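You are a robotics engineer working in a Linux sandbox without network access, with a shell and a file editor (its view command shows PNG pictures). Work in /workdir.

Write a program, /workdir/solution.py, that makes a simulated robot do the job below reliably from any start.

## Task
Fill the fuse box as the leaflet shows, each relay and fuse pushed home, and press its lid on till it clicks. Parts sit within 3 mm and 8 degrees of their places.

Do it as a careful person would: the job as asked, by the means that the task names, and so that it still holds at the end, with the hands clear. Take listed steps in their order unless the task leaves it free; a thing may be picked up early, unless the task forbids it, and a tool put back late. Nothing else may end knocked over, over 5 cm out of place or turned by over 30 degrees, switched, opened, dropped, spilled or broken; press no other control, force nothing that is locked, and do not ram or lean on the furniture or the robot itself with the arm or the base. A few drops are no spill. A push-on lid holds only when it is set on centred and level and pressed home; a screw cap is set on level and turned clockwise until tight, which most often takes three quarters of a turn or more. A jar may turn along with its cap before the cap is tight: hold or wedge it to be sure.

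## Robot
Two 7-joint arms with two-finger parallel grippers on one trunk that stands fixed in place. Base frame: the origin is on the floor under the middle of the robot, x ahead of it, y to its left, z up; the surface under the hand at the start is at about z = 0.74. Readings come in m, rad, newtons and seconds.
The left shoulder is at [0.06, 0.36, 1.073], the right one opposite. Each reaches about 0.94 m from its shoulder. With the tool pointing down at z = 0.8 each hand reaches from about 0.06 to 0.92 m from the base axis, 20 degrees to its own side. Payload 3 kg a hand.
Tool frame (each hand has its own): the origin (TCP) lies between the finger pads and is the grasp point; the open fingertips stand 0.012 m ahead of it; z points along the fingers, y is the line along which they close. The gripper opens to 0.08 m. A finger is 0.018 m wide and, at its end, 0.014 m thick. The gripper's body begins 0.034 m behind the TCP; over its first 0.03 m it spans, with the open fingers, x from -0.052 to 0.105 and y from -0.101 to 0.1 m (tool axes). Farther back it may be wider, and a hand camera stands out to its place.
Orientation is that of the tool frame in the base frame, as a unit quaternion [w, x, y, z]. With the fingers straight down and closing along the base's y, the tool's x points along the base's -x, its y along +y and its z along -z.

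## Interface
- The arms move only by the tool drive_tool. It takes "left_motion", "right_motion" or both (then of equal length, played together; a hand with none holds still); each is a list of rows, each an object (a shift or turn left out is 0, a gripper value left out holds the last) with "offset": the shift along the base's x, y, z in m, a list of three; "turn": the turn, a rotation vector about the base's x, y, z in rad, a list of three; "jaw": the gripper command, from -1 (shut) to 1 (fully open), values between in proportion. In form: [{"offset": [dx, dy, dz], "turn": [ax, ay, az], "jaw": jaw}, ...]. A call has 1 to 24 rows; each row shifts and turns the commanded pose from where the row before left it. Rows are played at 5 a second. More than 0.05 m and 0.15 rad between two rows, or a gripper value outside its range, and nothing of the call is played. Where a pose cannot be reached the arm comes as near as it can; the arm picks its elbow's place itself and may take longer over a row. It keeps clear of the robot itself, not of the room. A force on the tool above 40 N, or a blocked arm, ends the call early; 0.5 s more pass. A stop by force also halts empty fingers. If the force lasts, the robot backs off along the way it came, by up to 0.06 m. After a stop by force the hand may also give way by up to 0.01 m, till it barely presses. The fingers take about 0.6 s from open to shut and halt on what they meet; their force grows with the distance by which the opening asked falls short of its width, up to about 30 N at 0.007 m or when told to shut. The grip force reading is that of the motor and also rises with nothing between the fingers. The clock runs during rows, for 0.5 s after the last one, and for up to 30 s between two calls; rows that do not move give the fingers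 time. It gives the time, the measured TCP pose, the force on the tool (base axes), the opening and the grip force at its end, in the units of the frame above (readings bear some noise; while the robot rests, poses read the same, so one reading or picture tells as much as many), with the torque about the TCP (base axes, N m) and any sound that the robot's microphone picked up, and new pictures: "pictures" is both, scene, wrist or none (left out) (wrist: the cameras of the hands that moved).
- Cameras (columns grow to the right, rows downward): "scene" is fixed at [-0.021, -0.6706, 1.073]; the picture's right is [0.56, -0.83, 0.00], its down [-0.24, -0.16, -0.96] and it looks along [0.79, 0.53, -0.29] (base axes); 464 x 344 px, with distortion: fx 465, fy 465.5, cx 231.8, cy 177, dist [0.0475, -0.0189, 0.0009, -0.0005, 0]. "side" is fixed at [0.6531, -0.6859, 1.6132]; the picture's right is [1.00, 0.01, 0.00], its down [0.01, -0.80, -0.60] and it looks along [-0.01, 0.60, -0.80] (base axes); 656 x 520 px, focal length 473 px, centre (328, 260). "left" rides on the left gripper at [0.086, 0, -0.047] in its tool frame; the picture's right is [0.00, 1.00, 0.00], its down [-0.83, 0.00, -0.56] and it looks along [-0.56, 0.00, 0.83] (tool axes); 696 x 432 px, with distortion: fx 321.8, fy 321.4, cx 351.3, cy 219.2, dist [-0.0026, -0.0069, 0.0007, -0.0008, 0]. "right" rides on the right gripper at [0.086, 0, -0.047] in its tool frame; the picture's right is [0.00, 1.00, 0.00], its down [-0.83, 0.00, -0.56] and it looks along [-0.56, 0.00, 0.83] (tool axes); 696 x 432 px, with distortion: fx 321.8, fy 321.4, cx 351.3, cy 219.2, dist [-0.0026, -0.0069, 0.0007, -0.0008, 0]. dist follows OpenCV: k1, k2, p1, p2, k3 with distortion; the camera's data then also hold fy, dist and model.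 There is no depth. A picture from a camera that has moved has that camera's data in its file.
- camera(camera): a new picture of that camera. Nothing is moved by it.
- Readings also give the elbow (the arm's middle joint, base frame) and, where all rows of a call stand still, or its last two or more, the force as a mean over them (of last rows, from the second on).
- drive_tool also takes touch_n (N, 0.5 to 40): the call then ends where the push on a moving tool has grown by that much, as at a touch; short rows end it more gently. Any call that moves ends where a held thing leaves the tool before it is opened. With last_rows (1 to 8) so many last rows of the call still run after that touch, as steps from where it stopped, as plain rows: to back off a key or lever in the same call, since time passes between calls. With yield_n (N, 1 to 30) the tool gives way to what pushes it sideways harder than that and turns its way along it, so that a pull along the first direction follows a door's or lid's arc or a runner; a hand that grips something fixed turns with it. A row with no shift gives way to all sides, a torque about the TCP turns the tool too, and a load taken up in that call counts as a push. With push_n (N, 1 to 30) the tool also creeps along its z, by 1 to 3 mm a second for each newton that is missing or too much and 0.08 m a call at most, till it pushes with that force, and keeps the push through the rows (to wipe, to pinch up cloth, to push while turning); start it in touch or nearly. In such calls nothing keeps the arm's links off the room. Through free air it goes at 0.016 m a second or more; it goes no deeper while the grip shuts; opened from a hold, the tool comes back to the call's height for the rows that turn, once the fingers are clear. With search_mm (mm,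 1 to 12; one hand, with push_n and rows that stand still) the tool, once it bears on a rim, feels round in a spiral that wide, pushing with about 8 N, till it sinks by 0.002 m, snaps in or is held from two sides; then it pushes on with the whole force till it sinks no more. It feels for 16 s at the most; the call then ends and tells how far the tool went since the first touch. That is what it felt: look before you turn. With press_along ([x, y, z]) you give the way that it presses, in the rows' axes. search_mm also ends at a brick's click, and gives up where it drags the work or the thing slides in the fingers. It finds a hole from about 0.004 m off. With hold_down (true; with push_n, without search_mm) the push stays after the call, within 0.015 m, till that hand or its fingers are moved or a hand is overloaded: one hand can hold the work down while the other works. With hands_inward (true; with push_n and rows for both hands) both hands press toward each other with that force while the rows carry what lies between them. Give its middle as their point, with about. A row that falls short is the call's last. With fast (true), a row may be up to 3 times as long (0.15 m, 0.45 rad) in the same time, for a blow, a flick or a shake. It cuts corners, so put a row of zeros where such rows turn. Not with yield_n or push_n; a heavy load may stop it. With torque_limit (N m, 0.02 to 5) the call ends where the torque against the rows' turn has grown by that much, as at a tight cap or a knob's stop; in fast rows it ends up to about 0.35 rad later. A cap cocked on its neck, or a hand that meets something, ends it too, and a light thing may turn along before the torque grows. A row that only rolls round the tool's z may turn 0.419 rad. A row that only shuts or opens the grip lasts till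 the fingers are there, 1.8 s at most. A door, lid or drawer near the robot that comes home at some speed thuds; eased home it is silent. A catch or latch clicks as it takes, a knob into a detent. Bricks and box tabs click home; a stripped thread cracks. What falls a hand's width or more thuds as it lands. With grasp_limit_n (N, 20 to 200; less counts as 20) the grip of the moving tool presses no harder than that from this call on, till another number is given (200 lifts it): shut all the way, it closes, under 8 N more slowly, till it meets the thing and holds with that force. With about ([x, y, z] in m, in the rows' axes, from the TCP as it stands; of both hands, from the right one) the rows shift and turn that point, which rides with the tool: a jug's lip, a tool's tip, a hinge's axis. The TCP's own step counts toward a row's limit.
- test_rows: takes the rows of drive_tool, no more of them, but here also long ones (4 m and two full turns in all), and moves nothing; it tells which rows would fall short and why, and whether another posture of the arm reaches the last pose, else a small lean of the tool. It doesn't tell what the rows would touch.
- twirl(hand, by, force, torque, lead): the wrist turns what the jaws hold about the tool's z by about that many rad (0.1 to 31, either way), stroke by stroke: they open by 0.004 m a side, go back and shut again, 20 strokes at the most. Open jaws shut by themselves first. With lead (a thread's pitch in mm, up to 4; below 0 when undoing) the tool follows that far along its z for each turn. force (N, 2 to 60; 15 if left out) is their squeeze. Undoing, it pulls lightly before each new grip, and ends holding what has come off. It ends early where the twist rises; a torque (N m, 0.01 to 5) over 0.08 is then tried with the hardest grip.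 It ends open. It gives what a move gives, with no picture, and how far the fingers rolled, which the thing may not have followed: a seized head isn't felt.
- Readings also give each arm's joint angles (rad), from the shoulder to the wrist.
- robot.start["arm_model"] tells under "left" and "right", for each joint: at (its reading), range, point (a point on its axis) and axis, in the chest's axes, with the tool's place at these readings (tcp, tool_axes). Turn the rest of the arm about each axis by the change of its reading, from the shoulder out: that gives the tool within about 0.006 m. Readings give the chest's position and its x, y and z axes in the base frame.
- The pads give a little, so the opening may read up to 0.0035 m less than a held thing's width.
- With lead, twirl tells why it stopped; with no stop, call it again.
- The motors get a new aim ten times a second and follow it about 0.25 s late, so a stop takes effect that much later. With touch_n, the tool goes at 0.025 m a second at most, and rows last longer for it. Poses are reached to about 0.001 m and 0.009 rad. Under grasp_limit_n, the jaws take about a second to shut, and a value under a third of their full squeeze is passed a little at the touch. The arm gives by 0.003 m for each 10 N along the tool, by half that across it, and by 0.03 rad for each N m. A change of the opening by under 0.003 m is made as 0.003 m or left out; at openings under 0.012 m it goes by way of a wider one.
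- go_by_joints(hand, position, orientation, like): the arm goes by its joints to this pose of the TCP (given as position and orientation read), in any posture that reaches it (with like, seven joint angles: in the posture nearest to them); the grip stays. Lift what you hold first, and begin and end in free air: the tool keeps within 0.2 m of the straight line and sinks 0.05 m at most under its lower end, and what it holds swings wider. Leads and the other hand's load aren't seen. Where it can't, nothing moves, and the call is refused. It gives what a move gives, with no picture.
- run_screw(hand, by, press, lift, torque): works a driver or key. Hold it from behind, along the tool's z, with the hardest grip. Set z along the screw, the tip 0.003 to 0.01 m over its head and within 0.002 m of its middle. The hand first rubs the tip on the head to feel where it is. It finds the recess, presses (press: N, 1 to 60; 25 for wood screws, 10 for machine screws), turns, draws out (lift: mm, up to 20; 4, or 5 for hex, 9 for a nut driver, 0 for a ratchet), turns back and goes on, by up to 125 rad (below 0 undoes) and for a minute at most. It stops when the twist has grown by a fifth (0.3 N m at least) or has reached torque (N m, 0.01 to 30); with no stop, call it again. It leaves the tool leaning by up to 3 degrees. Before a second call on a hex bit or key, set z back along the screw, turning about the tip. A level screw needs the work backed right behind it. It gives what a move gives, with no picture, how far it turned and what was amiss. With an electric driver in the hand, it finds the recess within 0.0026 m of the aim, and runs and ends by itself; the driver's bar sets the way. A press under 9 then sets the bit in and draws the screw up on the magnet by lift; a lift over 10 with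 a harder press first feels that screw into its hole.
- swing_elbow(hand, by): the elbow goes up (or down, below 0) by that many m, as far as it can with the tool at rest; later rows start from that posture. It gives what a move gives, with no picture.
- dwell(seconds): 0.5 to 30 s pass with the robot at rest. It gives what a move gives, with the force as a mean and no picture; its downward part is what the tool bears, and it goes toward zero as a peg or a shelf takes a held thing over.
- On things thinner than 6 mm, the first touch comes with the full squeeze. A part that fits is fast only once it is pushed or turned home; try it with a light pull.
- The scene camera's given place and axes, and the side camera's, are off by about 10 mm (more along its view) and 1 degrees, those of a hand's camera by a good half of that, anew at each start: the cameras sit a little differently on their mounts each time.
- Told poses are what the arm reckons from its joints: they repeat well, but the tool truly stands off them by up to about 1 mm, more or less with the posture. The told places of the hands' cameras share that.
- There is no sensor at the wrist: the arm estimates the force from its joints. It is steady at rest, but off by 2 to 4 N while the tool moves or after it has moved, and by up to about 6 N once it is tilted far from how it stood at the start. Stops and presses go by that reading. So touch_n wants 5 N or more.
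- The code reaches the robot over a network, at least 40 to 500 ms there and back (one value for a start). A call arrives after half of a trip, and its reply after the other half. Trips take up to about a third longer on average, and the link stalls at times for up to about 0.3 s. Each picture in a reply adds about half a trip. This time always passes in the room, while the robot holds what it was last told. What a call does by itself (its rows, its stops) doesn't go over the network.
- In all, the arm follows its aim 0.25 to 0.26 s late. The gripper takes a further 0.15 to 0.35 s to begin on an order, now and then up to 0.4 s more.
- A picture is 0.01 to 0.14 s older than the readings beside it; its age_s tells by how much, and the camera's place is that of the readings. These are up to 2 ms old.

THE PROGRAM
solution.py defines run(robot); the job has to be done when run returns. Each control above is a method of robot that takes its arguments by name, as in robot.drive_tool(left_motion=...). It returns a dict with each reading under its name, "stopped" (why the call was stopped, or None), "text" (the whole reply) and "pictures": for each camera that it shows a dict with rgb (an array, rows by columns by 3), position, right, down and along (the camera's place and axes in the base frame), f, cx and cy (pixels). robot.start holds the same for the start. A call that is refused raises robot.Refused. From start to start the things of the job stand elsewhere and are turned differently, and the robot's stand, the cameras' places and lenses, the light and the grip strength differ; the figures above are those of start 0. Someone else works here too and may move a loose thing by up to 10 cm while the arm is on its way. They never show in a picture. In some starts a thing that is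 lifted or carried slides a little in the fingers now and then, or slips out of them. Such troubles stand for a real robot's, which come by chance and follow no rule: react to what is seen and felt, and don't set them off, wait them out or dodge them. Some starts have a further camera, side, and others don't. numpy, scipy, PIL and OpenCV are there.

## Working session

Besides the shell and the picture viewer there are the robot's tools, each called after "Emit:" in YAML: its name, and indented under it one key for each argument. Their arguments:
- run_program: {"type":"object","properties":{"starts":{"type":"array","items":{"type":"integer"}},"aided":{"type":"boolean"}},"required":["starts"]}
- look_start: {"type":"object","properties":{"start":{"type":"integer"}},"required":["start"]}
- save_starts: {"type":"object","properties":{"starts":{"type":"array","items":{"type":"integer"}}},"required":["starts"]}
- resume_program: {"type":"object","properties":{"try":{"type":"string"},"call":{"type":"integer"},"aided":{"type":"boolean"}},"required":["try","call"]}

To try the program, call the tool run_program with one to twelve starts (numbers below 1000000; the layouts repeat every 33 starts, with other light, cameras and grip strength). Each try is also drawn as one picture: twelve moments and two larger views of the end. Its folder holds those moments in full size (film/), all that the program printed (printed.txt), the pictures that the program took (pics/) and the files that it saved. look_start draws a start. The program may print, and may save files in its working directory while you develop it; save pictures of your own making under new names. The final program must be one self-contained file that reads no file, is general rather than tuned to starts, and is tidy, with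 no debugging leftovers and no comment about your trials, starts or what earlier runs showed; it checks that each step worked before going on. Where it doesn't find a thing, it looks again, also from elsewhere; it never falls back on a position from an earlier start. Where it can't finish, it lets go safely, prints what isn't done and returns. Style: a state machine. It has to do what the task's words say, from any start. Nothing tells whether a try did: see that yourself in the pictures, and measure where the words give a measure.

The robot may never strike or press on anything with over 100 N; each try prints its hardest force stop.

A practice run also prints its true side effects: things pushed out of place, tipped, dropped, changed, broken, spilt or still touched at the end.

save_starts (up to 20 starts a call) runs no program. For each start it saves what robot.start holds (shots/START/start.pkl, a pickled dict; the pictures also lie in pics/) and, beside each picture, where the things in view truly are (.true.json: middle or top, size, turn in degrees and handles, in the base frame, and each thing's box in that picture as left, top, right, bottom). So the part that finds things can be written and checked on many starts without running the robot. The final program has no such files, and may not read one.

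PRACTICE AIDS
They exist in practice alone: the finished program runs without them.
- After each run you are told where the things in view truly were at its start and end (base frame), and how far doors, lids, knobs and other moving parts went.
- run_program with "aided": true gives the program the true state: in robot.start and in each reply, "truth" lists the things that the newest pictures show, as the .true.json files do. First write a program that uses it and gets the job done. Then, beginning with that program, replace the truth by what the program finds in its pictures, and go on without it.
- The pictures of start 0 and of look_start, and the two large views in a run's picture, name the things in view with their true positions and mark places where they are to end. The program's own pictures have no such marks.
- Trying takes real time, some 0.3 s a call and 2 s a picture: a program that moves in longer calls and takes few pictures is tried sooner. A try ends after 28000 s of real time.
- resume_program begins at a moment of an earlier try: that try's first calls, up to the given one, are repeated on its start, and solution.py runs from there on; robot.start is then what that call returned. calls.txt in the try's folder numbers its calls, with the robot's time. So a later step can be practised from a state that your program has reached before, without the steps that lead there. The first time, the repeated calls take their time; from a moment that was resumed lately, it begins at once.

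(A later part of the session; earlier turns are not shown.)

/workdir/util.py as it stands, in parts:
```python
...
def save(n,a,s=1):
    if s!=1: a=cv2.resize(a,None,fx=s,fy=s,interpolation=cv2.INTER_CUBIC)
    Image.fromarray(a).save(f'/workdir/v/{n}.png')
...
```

View /workdir/v/a.png

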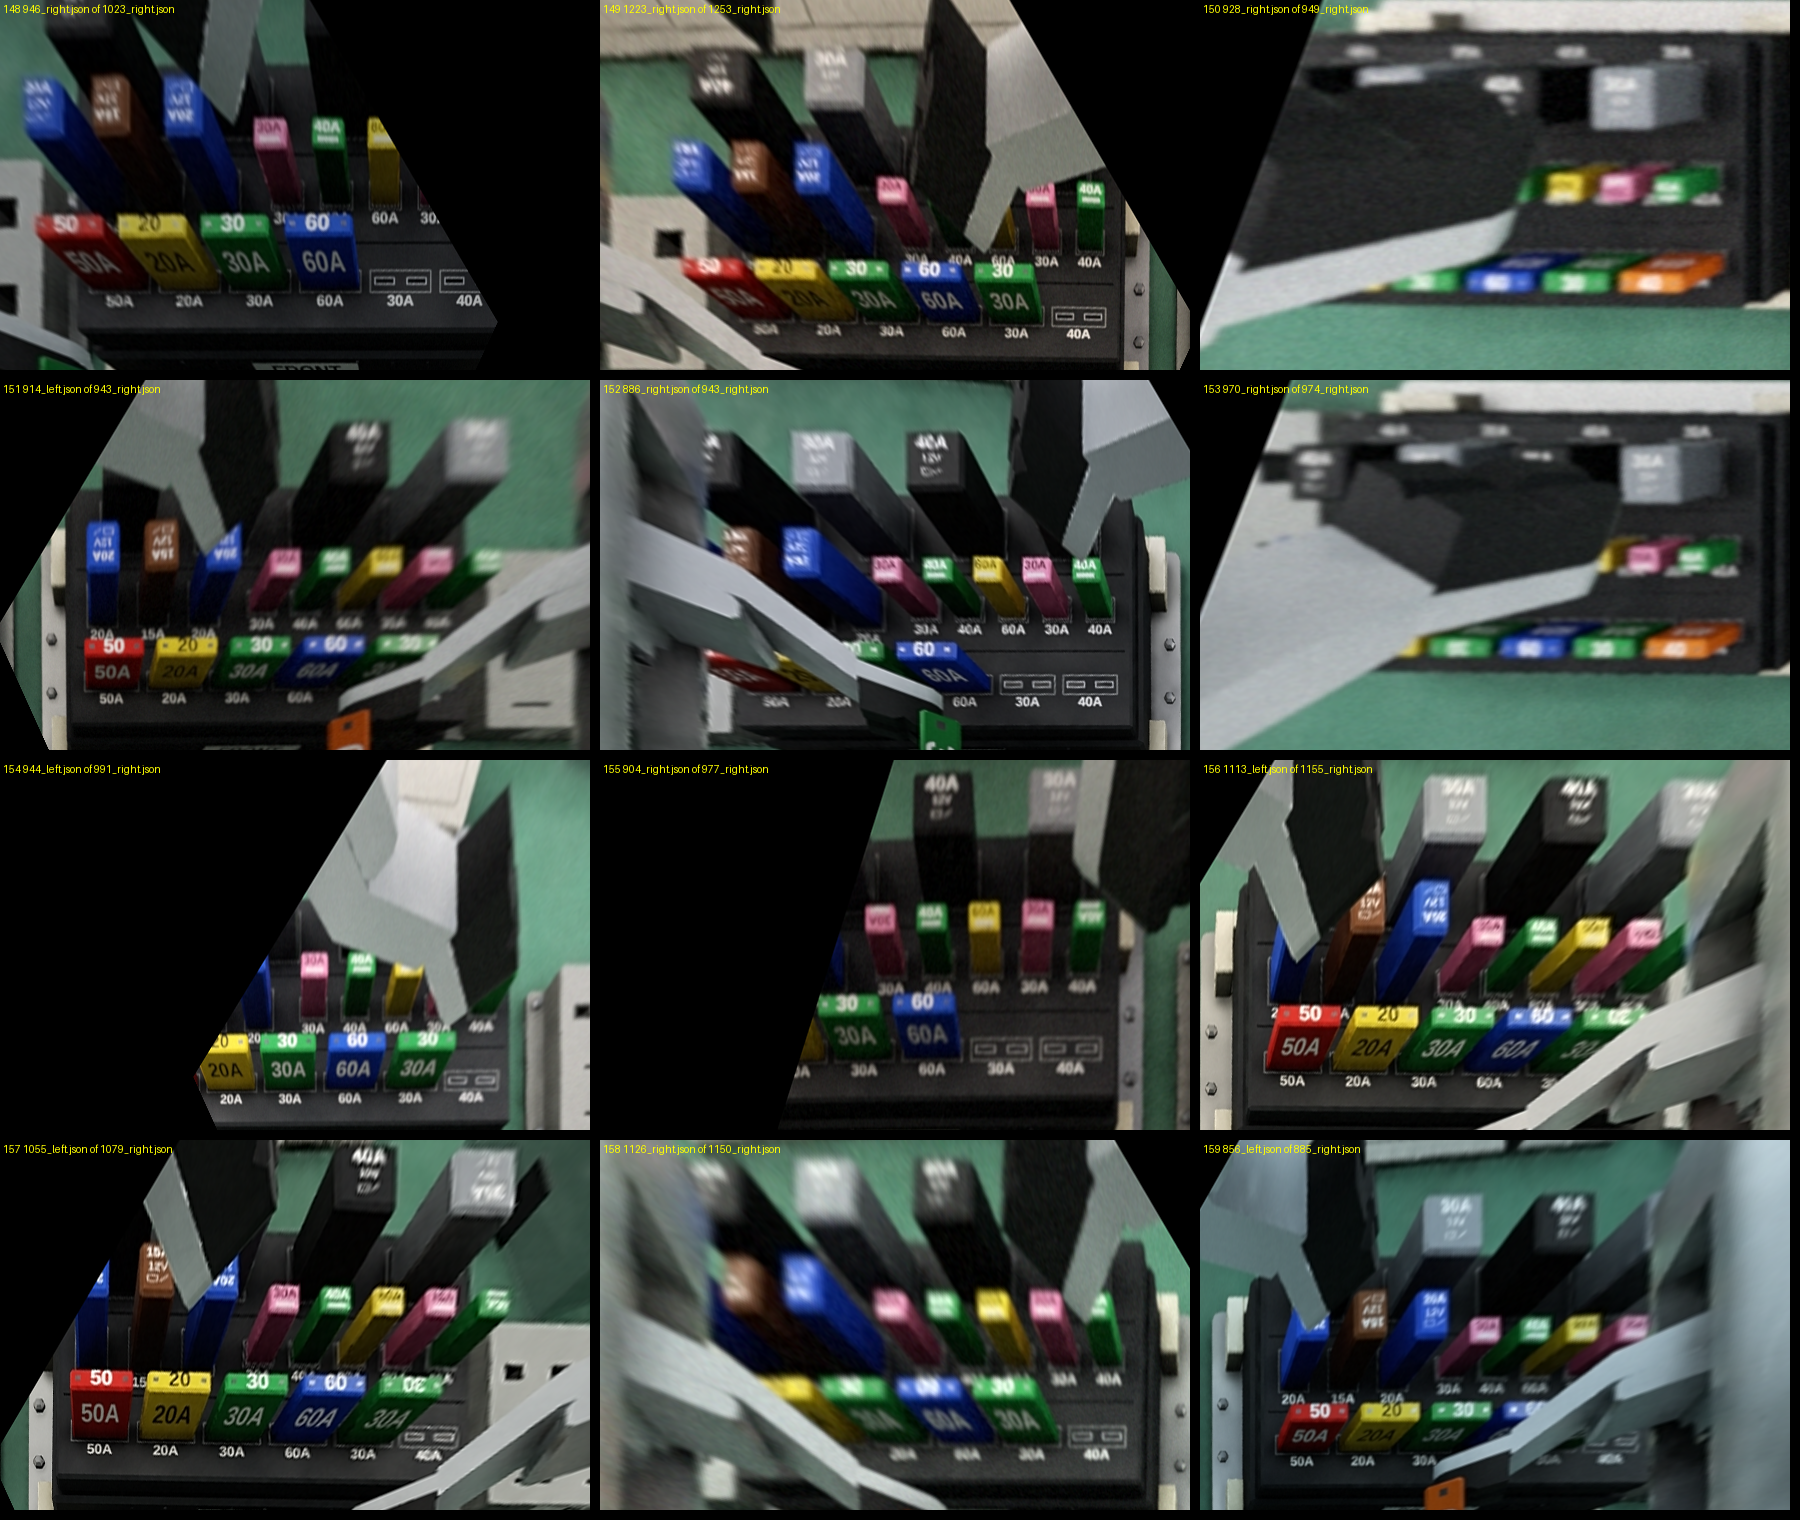

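View /workdir/v/b.png

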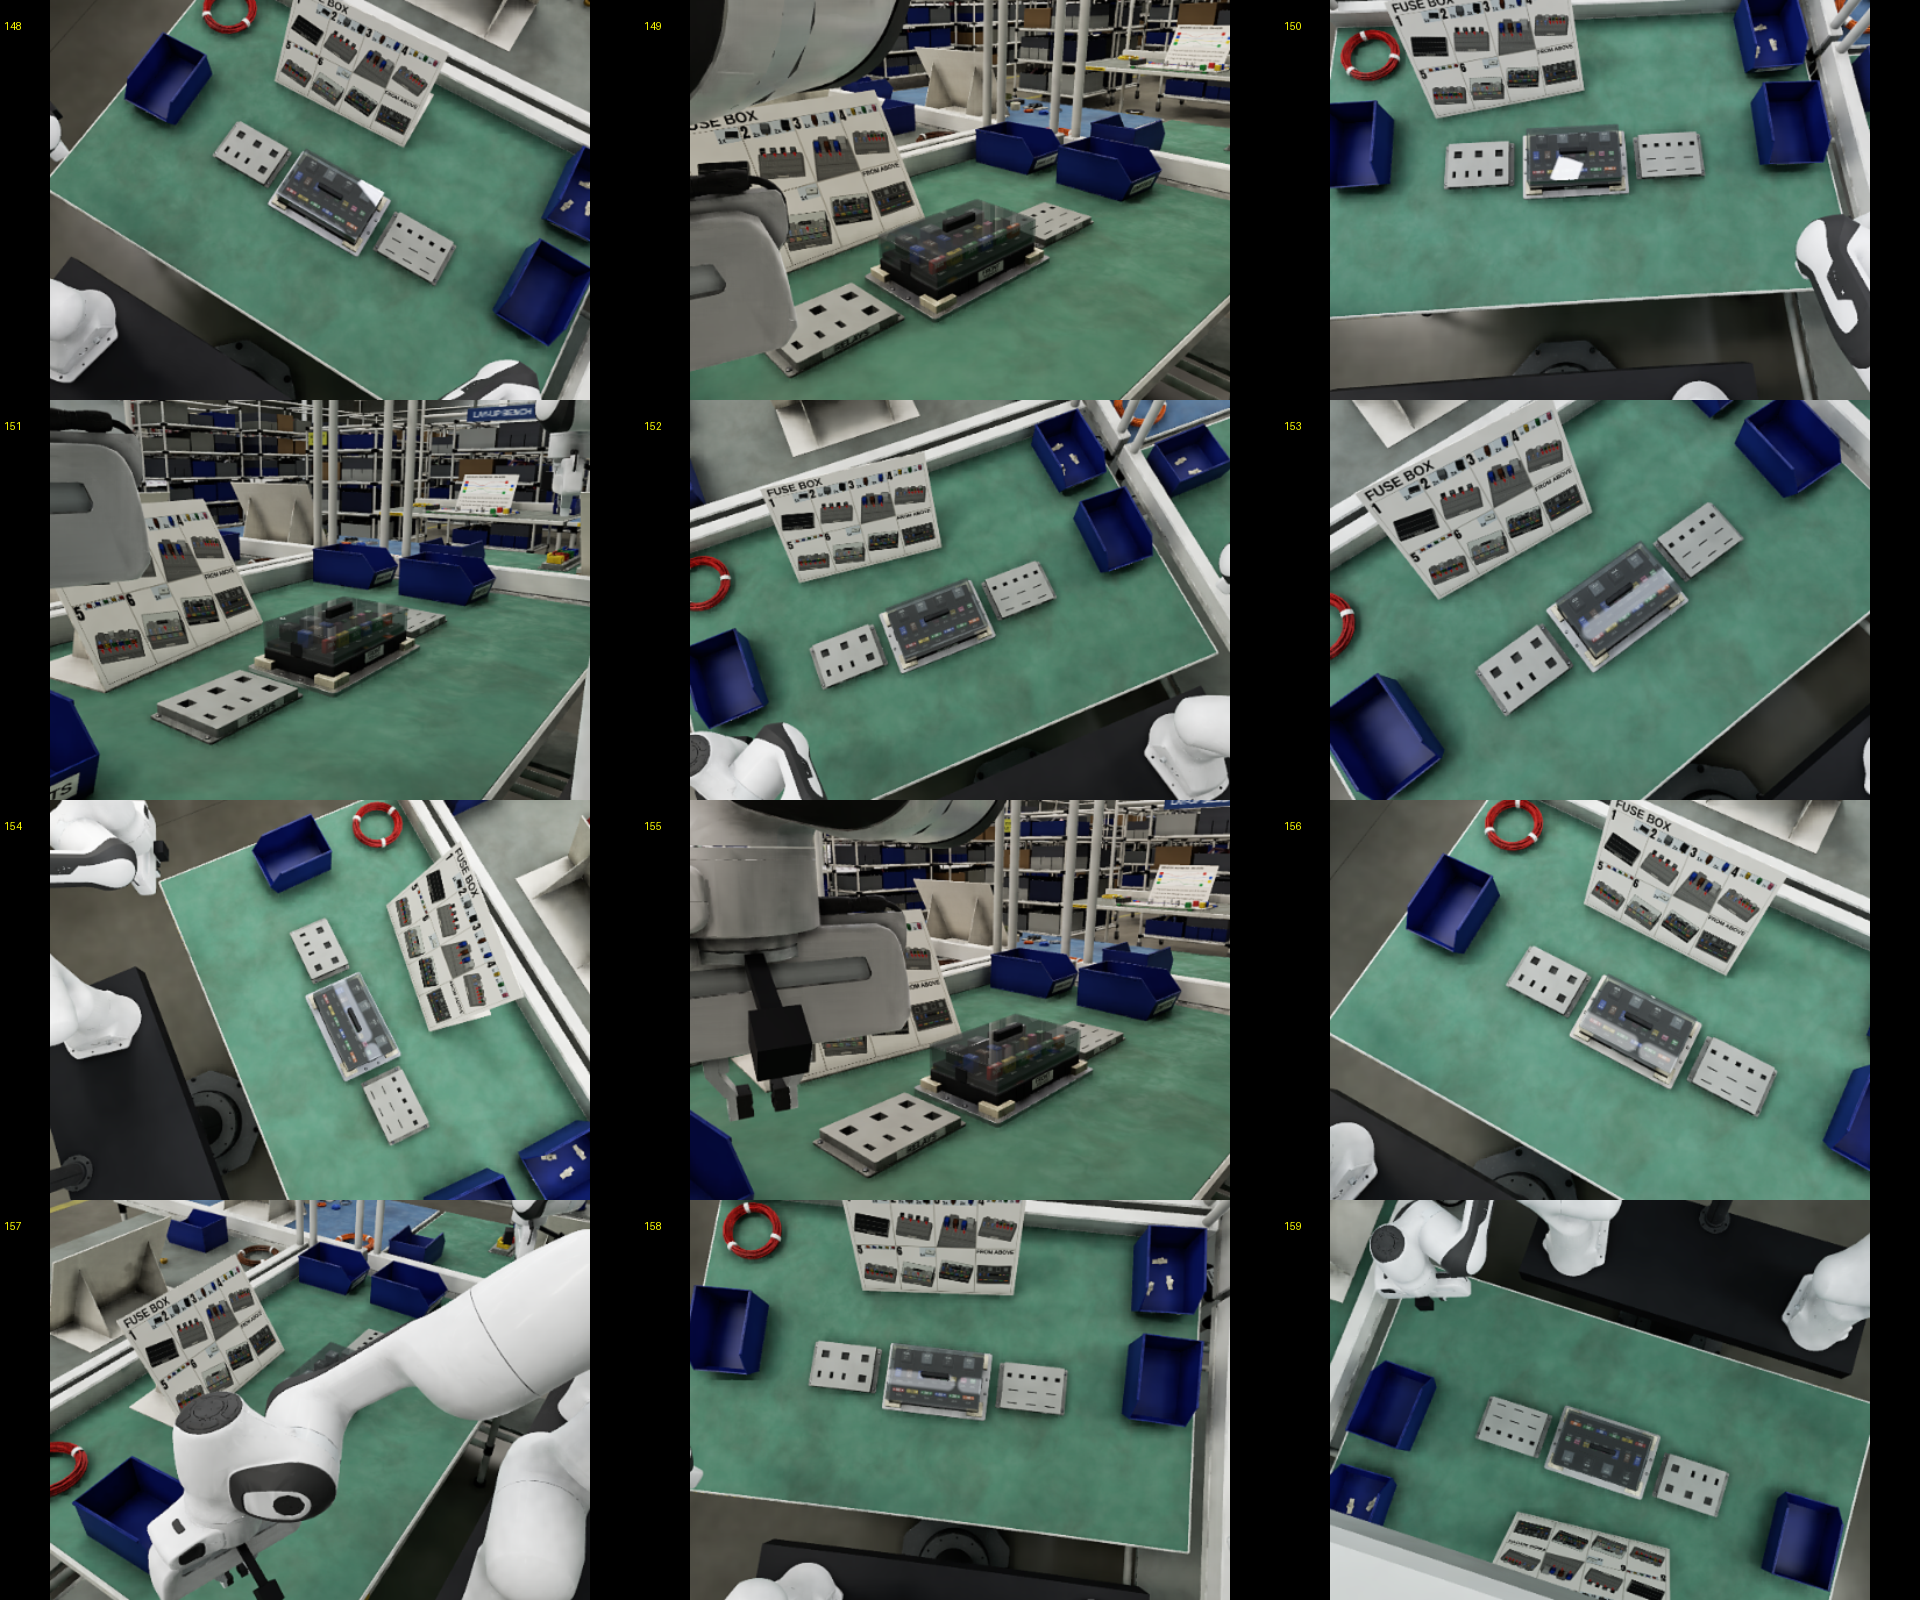

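```bash
cd /workdir && python - <<'E'
import glob,json
import numpy as np, cv2
from PIL import Image, ImageDraw
centres={148:(.635,0),149:(.685,.05),150:(.684,-.1),151:(.585,-.05),152:(.585,.1),153:(.685,-.1),154:(.685,.05),155:(.585,.05),156:(.636,-.1),157:(.635,-.05),158:(.634,.1),159:(.584,-.1)}
print(Image.open('runs/032_start157/film.png').size)
out=Image.new('RGB',(4*480,6*298))
for i,(s,(bx,by)) in enumerate(centres.items()):
    fs=sorted(glob.glob(f'runs/032_start{s}/pics/*t.json'),key=lambda f:int(f.split('/')[-1].split('_')[0]))
    for j,f in enumerate(fs[-2:]):
        im=Image.open(f[:-5]+'.png').convert('RGB').resize((480,298))
        ImageDraw.Draw(im).text((3,3),f'{s} {f.split("/")[-1]}',fill='yellow')
        k=2*i+j
        out.paste(im,((k%4)*480,(k//4)*298))
out.save('v/c.png')
E
for s in $(seq 148 159); do echo == $s; tail -n 14 runs/032_start$s/calls.txt | grep -io 'click[a-z]*' | wc -l; done; tail -n 12 runs/032_start157/calls.txt | cut -c1-260
```

```text
(1280, 1000)
== 148
0
== 149
0
== 150
0
== 151
0
== 152
0
== 153
0
== 154
0
== 155
0
== 156
0
== 157
0
== 158
0
== 159
0
1025 1936.0 s drive_tool
1026 1938.1 s drive_tool
1027 1939.2 s drive_tool
1028 1940.4 s drive_tool
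1029 1941.6 s drive_tool
1030 1942.7 s drive_tool
1031 1943.8 s drive_tool
1032 1944.9 s drive_tool
1033 1945.9 s drive_tool
1034 1947.2 s drive_tool
1035 1948.4 s drive_tool
1036 1952.2 s drive_tool
```

View /workdir/runs/032_start157/film.png

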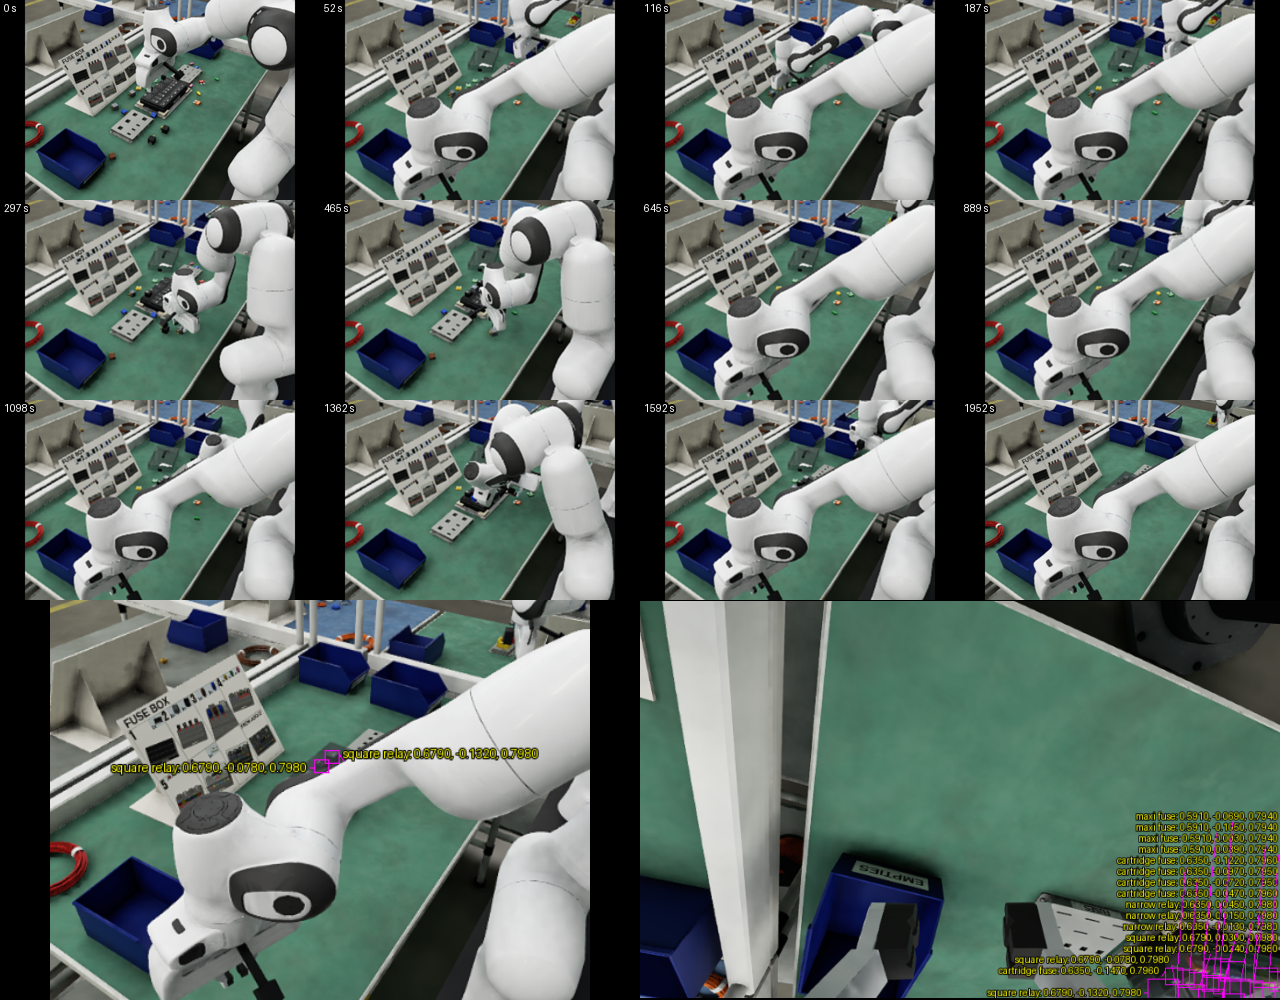

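View /workdir/v/c.png

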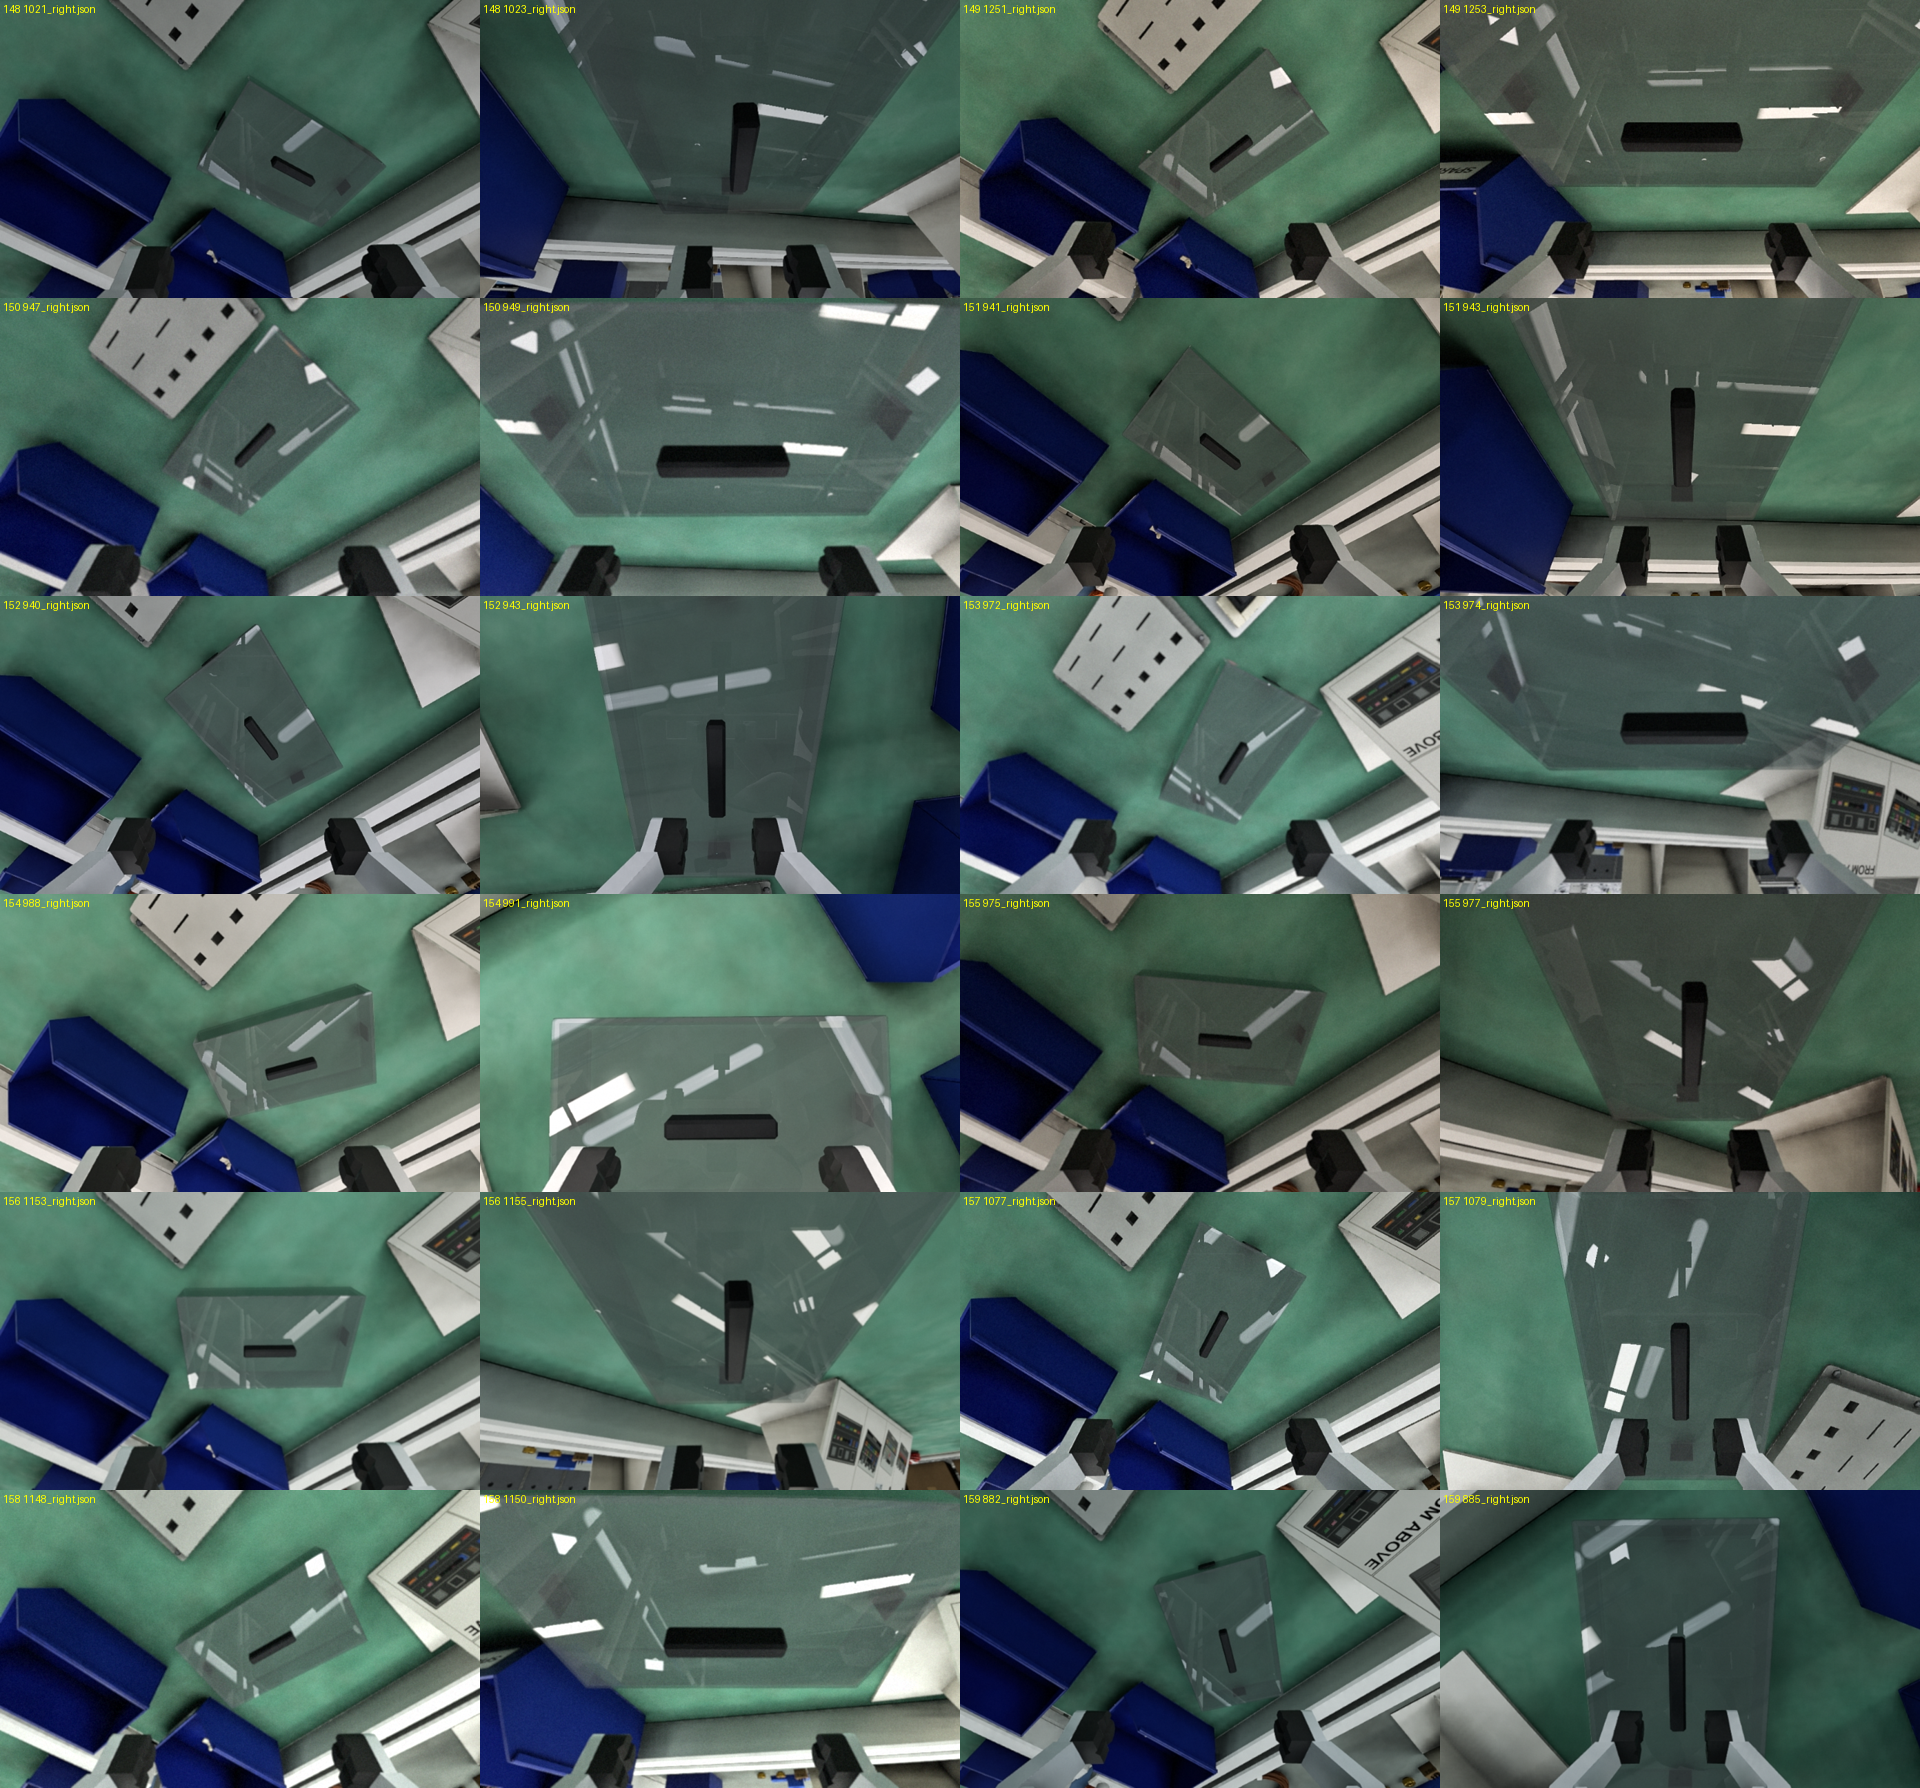

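```bash
cd /workdir && grep -n -i 'click\|def .*lid' solution.py; sed -n '/def press_lid/,/^    def [a-z_]*(/p' solution.py | head -90; sed -n '/^def run/,$p' solution.py
```

```text
470:    def match(slide, yaw):
479:    def best_of(slides, yaws):
1017:def rough_lid(views, bench, screen):
1027:def fit_lid(pose, views, screen, spreads):
1035:def lid_still_at(pose, view):
1042:def find_lid(views, bench, screen, left_at=None):
1091:def glide(hand, start, end, step=0.045, turn=0.135):
1125:        self.clicks, self.shortfalls = 0, Counter()
1152:        self.clicks += "snap" in heard or "click" in heard
1205:        clicks = self.clicks
1208:        return self.clicks > clicks
1211:        """Pushes on step by step till there is a click, or a firm resistance. Tells whether it clicked."""
1212:        clicks = self.clicks
1215:            if stopped or self.clicks > clicks or self.force(hand)[2] > 32:
1218:        return self.clicks > clicks
1290:    def screen(self, lid=True):
1307:    def lid_on_seat(self):
1314:    def obstacles(self, but=None, lid=True):
1568:def plan_lid_grasp(lid, scene, slack):
1582:def plan_lid_drag(scene, eased, toward):
1595:def plan_lid_fetch(scene):
1723:        """Presses on a spot with the shut fingertips. Tells whether that clicked, and how high the spot then is."""
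1726:        clicked = self.arms.push_down(hand, 25 * MM)
1729:        return clicked, height
1911:        def lid_distance(lid):
2076:        clicked, height = self.press(hand, self.part.pose.of(EZ * self.part.kind.size[2]))
2077:        return self.seat_part() if clicked or abs(height) < 1.5 * MM else self.lose_part(self.part.middle)
2081:    def find_lid(self):
2105:    def take_lid(self):
2128:    def set_lid(self):
2142:    def press_lid(self):
2143:        """The lid sits on the box but has not clicked, so the fingertips press on its handle."""
    def press_lid(self):
        """The lid sits on the box but has not clicked, so the fingertips press on its handle."""
        spot = self.scene.lid.of(EZ * HANDLE_TOP)
        self.lid_on = self.press(min(HANDS, key=lambda h: np.linalg.norm(spot - SHOULDER[h])), spot)[0]
        return State.LEAVE if self.lid_on else State.FIND_LID

    # When a move was cut short, and at the end

    def recover(self):
def run(robot):
    Job(robot).run()
```

```bash
cd /workdir && sed -n 2050,2198p solution.py; python - <<'E'
import glob,json
import numpy as np, cv2
from PIL import Image, ImageDraw
centres={148:(.635,0),149:(.685,.05),150:(.684,-.1),151:(.585,-.05),152:(.585,.1),153:(.685,-.1),154:(.685,.05),155:(.585,.05),156:(.636,-.1),157:(.635,-.05),158:(.634,.1),159:(.584,-.1)}
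out=Image.new('RGB',(3*640,4*400))
crop={148:(280,203),149:(265,255),150:(245,162),151:(285,245),152:(248,225),153:(288,212),154:(303,225),155:(315,258),156:(307,232),157:(290,160),158:(248,180),159:(272,252)}
for i,(s,(cx,cy)) in enumerate(crop.items()):
    im=Image.open(glob.glob(f'runs/032_start{s}/film/11_*')[0]).convert('RGB')
    cx+=50
    im=im.crop((cx-100,cy-62,cx+100,cy+63)).resize((640,400),Image.LANCZOS).point(lambda v:int(255*(v/255)**0.7))
    ImageDraw.Draw(im).text((3,3),str(s),fill='yellow')
    out.paste(im,((i%3)*640,(i//3)*400))
out.save('v/d.png')
E
```

```text
            return State.PUT_DOWN
        home = max((pose @ self.held.inv() for pose in kind.equals(seat)), key=lambda pose: np.trace(pose.R.T @ axes))
        contacts, start = kind.contact_mm * MM, home.moved(EZ * (kind.contact_mm + 4) * MM)
        self.travel(hand, home.moved(EZ * 0.055))
        arms.settle(hand, start, self.held.of(-EZ * contacts))
        snapped = arms.feel_in(hand) or self.still_holds() and arms.push_down(hand, 18 * MM)
        if not (snapped or self.still_holds()):
            raise Interrupted("the hand is empty")
        if not snapped and arms.pull_free(hand):
            arms.go(hand, home.moved(EZ * 0.055))
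            if self.again(("insert", part), 1):
                return State.INSERT
            self.in_doubt = True
            return State.PUT_DOWN
        part.pose = seat
        self.let_go(kind.size[0] + 4 * MM)
        return self.seat_part() if snapped else State.PRESS_PART

    def seat_part(self):
        self.scene.loose.remove(self.part)
        self.scene.seated[self.socket] = self.part
        return State.CHOOSE

    def press_part(self):
        """The part went into its socket but did not snap, so the fingertips press on its head."""
        hand = min(HANDS, key=lambda h: np.linalg.norm(self.arms.pose(h).p - self.part.middle))
        clicked, height = self.press(hand, self.part.pose.of(EZ * self.part.kind.size[2]))
        return self.seat_part() if clicked or abs(height) < 1.5 * MM else self.lose_part(self.part.middle)

    # The lid

    def find_lid(self):
        """Looks closely at the lid where it was, or else everywhere, and plans how to get it."""
        scene = self.scene
        if not self.again("lid", 14):
            return State.LEAVE
        for last in (scene.lid or self.lid_left_at, None):
            if last:
                self.look_round(vec(*last.p[:2], scene.floor + LID_TOP), 0.3)
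            else:
                self.look_everywhere()
            scene.lid = find_lid(self.views, scene.bench, scene.screen(lid=False), self.lid_left_at)
            if scene.lid:
                break
        if self.open_sockets():
            return State.CHOOSE
        if not scene.lid:
            return State.FIND_LID
        if scene.lid_on_seat() and self.again("press lid", 1):
            return State.PRESS_LID
        self.grasp = plan_lid_fetch(scene)
        if not self.grasp:
            return State.FIND_LID
        return State.TAKE_LID if self.grasp.width else State.DRAG

    def take_lid(self):
        arms, scene, grasp, hand = self.arms, self.scene, self.grasp, self.grasp.hand
        on_box = scene.lid.p[2] > scene.floor + LID_SEAT / 2
        self.send(hand, grasp.pose.moved(EZ * HOVER), grasp.opening)
        moved = not (on_box or lid_still_at(scene.lid, arms.look(hand)))
        self.lid_left_at = scene.lid
        if moved and self.again("lid moved", 3) or self.descend(grasp) > 4 * MM:
            arms.go(hand, grasp.pose.moved(EZ * HOVER))
            return State.FIND_LID
        held = arms.pose(hand).inv() @ scene.lid
        self.holder, self.held = hand, held.moved(-EY * held.of(EZ * HANDLE_TOP)[1])
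        if abs(arms.set_opening(hand, 0) - grasp.width) > 4 * MM:
            self.let_go(grasp.opening)
            return State.FIND_LID
        if on_box and not arms.pull_free(hand, LID_WEIGHT):
            self.let_go(grasp.opening)
            self.lid_on = scene.lid_on_seat()
            return State.LEAVE if self.lid_on else State.PRESS_LID
        grasp.end = grasp.end @ grasp.pose.inv() @ scene.lid @ self.held.inv()
        scene.lid, self.tries["press lid"] = None, 0
        arms.go(hand, arms.aim(hand).moved(EZ * 10 * MM), grasp.pose.moved(EZ * 0.09), step=0.02)
        return State.SET_LID

    def set_lid(self):
        """Lowers the lid level over the parts, and pushes it down by its handle."""
        arms, hand, home = self.arms, self.holder, self.grasp.end
        self.send(hand, home.moved(EZ * HOVER))
        arms.feel(hand, -EZ * (HOVER - 24 * MM), 8)
        if arms.pose(hand).p[2] < home.p[2] + 28 * MM:
            arms.settle(hand, home.moved(EZ * 20 * MM), self.held.p)
            arms.feel(hand, -EZ * 20 * MM, 8)
            proud = arms.pose(hand).p[2] - home.p[2]
            self.lid_on = proud < 14 * MM and (proud > 3 * MM and arms.feel_in(hand) or arms.push_down(hand, 25 * MM))
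        self.scene.lid = self.lid_left_at = arms.pose(hand) @ self.held
        self.let_go(self.grasp.opening)
        return State.LEAVE if self.lid_on else State.FIND_LID

    def press_lid(self):
        """The lid sits on the box but has not clicked, so the fingertips press on its handle."""
        spot = self.scene.lid.of(EZ * HANDLE_TOP)
        self.lid_on = self.press(min(HANDS, key=lambda h: np.linalg.norm(spot - SHOULDER[h])), spot)[0]
        return State.LEAVE if self.lid_on else State.FIND_LID

    # When a move was cut short, and at the end

    def recover(self):
        """Notes what has slipped out of the fingers, gets both hands into free air and takes the work up again."""
        arms, hand = self.arms, self.holder
        if not self.again("recover", 30):
            return State.LEAVE
        arms.ordered = {h: arms.told(h) for h in HANDS}
        if hand and not self.still_holds():
            print(f"The {self.part or 'lid'} slipped out of the fingers.")
            fallen = arms.pose(hand) @ self.held
            if self.part:
                self.lose_part(fallen.p)
            else:
                self.holder, self.lid_left_at = None, fallen
            arms.set_opening(hand, 15 * MM)
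        elif hand and not arms.pull_free(hand, 0 if self.part else LID_WEIGHT):
            self.let_go(arms.opening(hand) + 5 * MM)
            return self.lose_part(arms.pose(hand).p) if self.part else State.FIND_LID
        for hand in HANDS:
            self.get_clear(hand)
        if not self.surveyed:
            return State.FIND_BOX
        if self.holder:
            self.in_doubt = True
            return State.PUT_DOWN if self.part else State.SET_LID
        if self.lost_at is not None:
            return State.SEARCH
        return State.LEAVE if self.lid_on else State.CHOOSE

    def get_clear(self, hand):
        """Raises a hand a little; or much, to unwind the arm, if that is stuck."""
        pose, stuck = self.arms.pose(hand), self.arms.is_stuck(hand)
        room = PARKED[hand].p[2] - pose.p[2]
        if room > 5 * MM:
            self.arms.follow({hand: [pulled_in(hand, pose.moved(EZ * (room if stuck else 0.03)))]})
        if stuck:
            self.arms.unwind(hand, PARKED[hand])

    def leave(self):
        """Sets down what a hand may still hold, and takes both hands away."""
        if self.holder:
            self.arms.feel(self.holder, -EZ * 0.25, 6)
            self.let_go(self.arms.opening(self.holder) + 10 * MM)
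        for hand in HANDS if self.scene else ():
            self.park(hand)
        return State.DONE


def run(robot):
    Job(robot).run()
```

View /workdir/v/d.png

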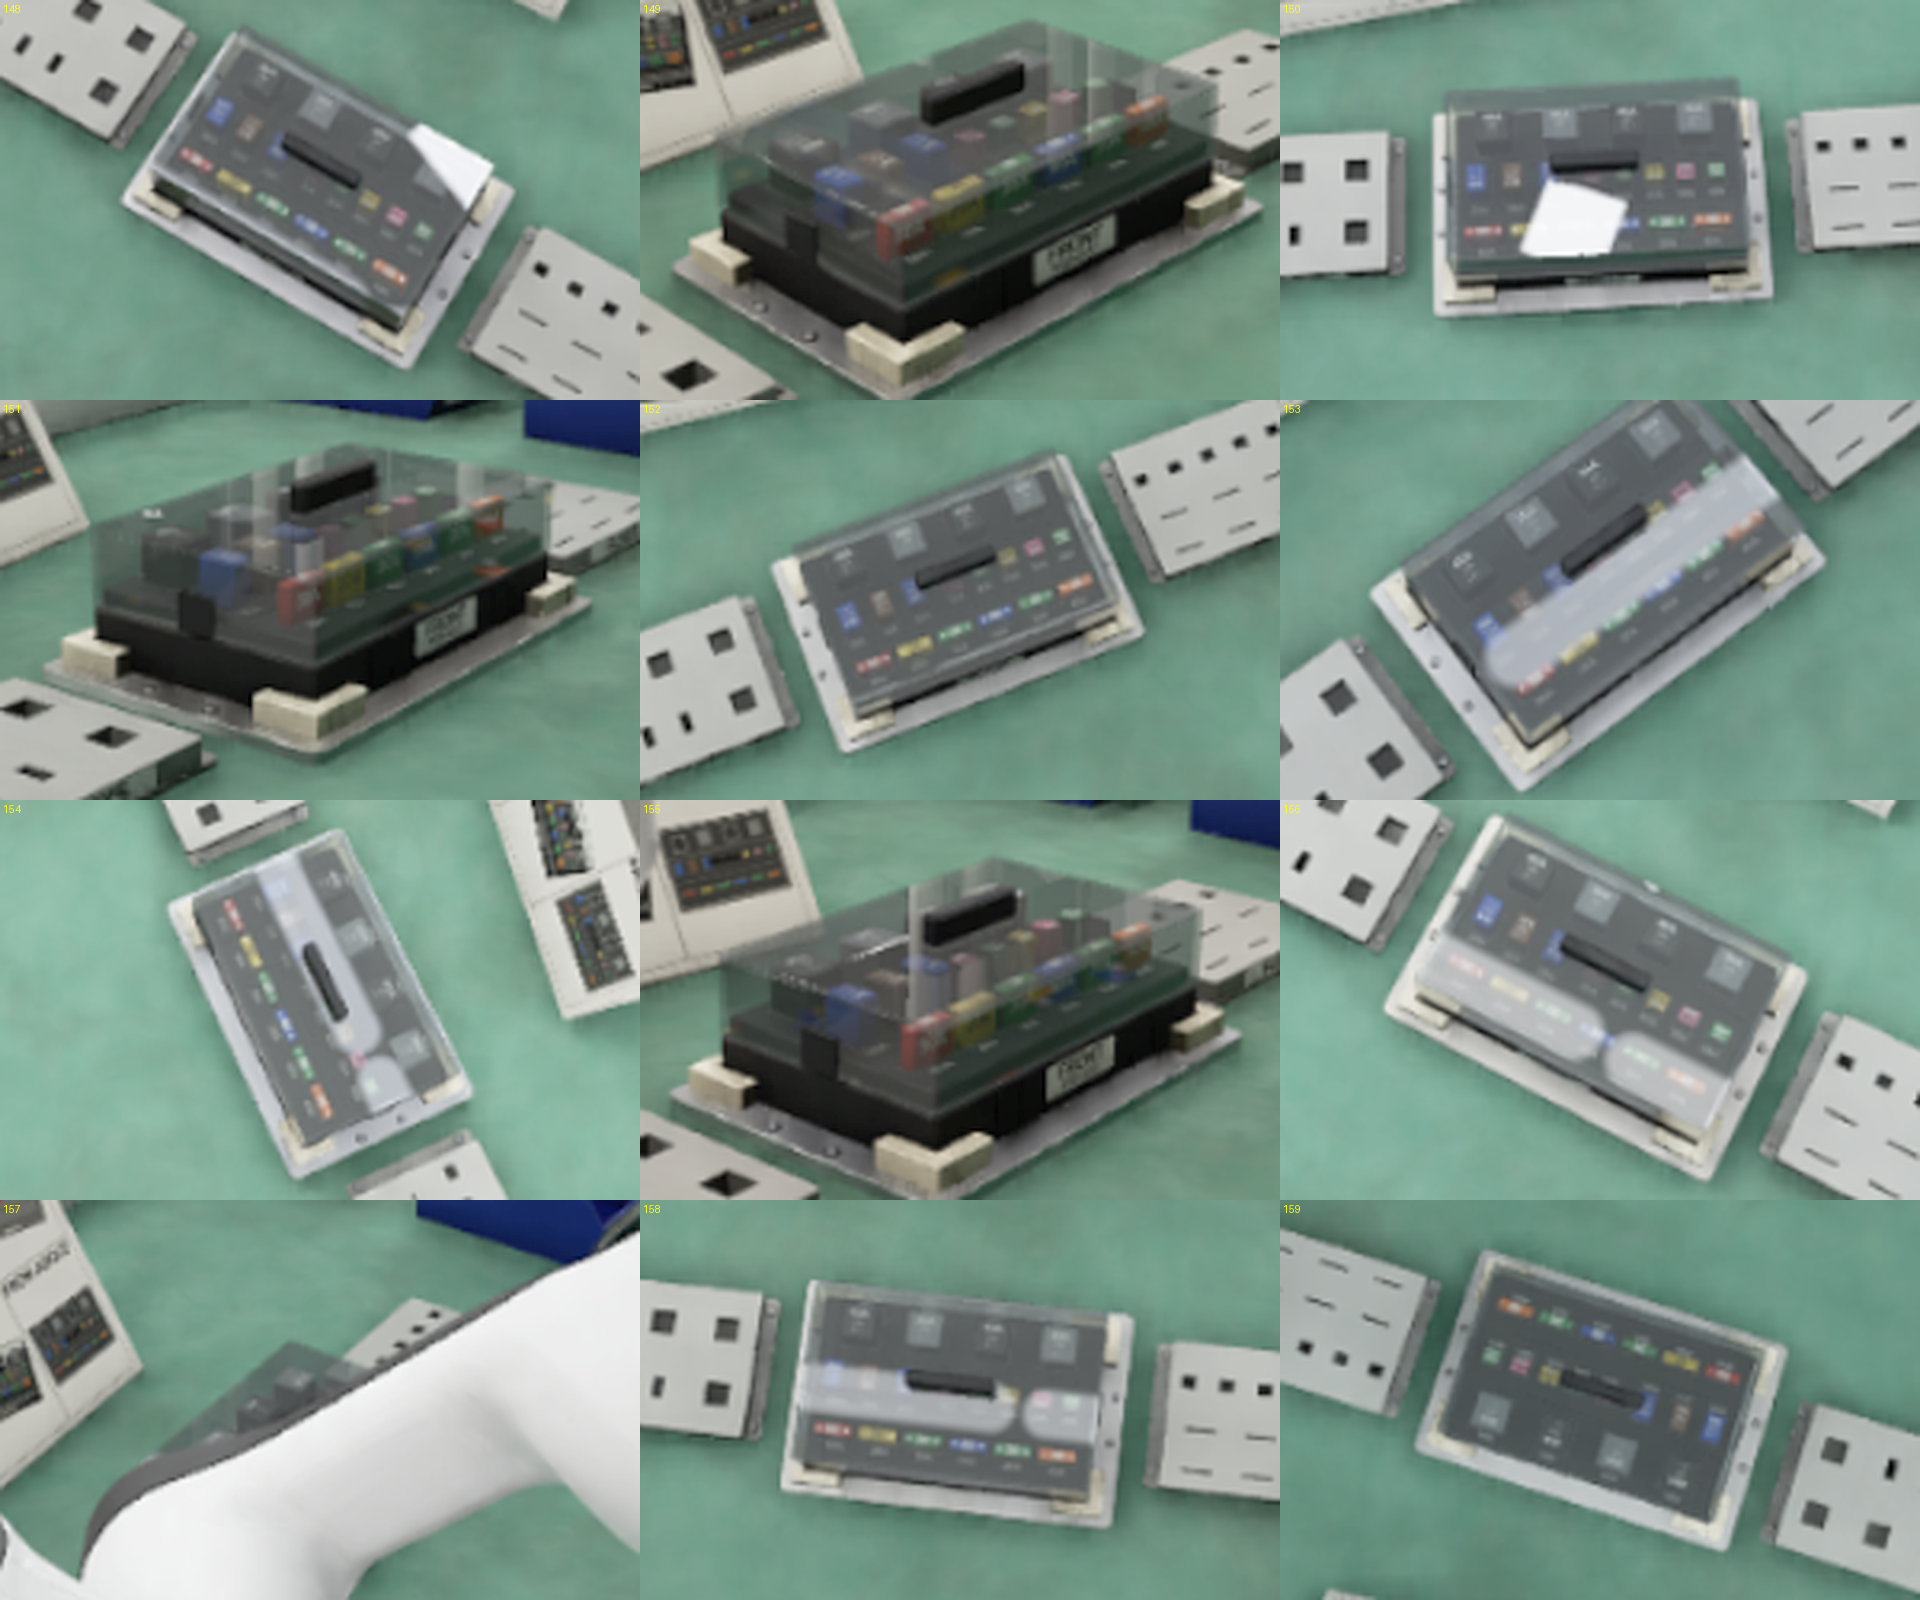

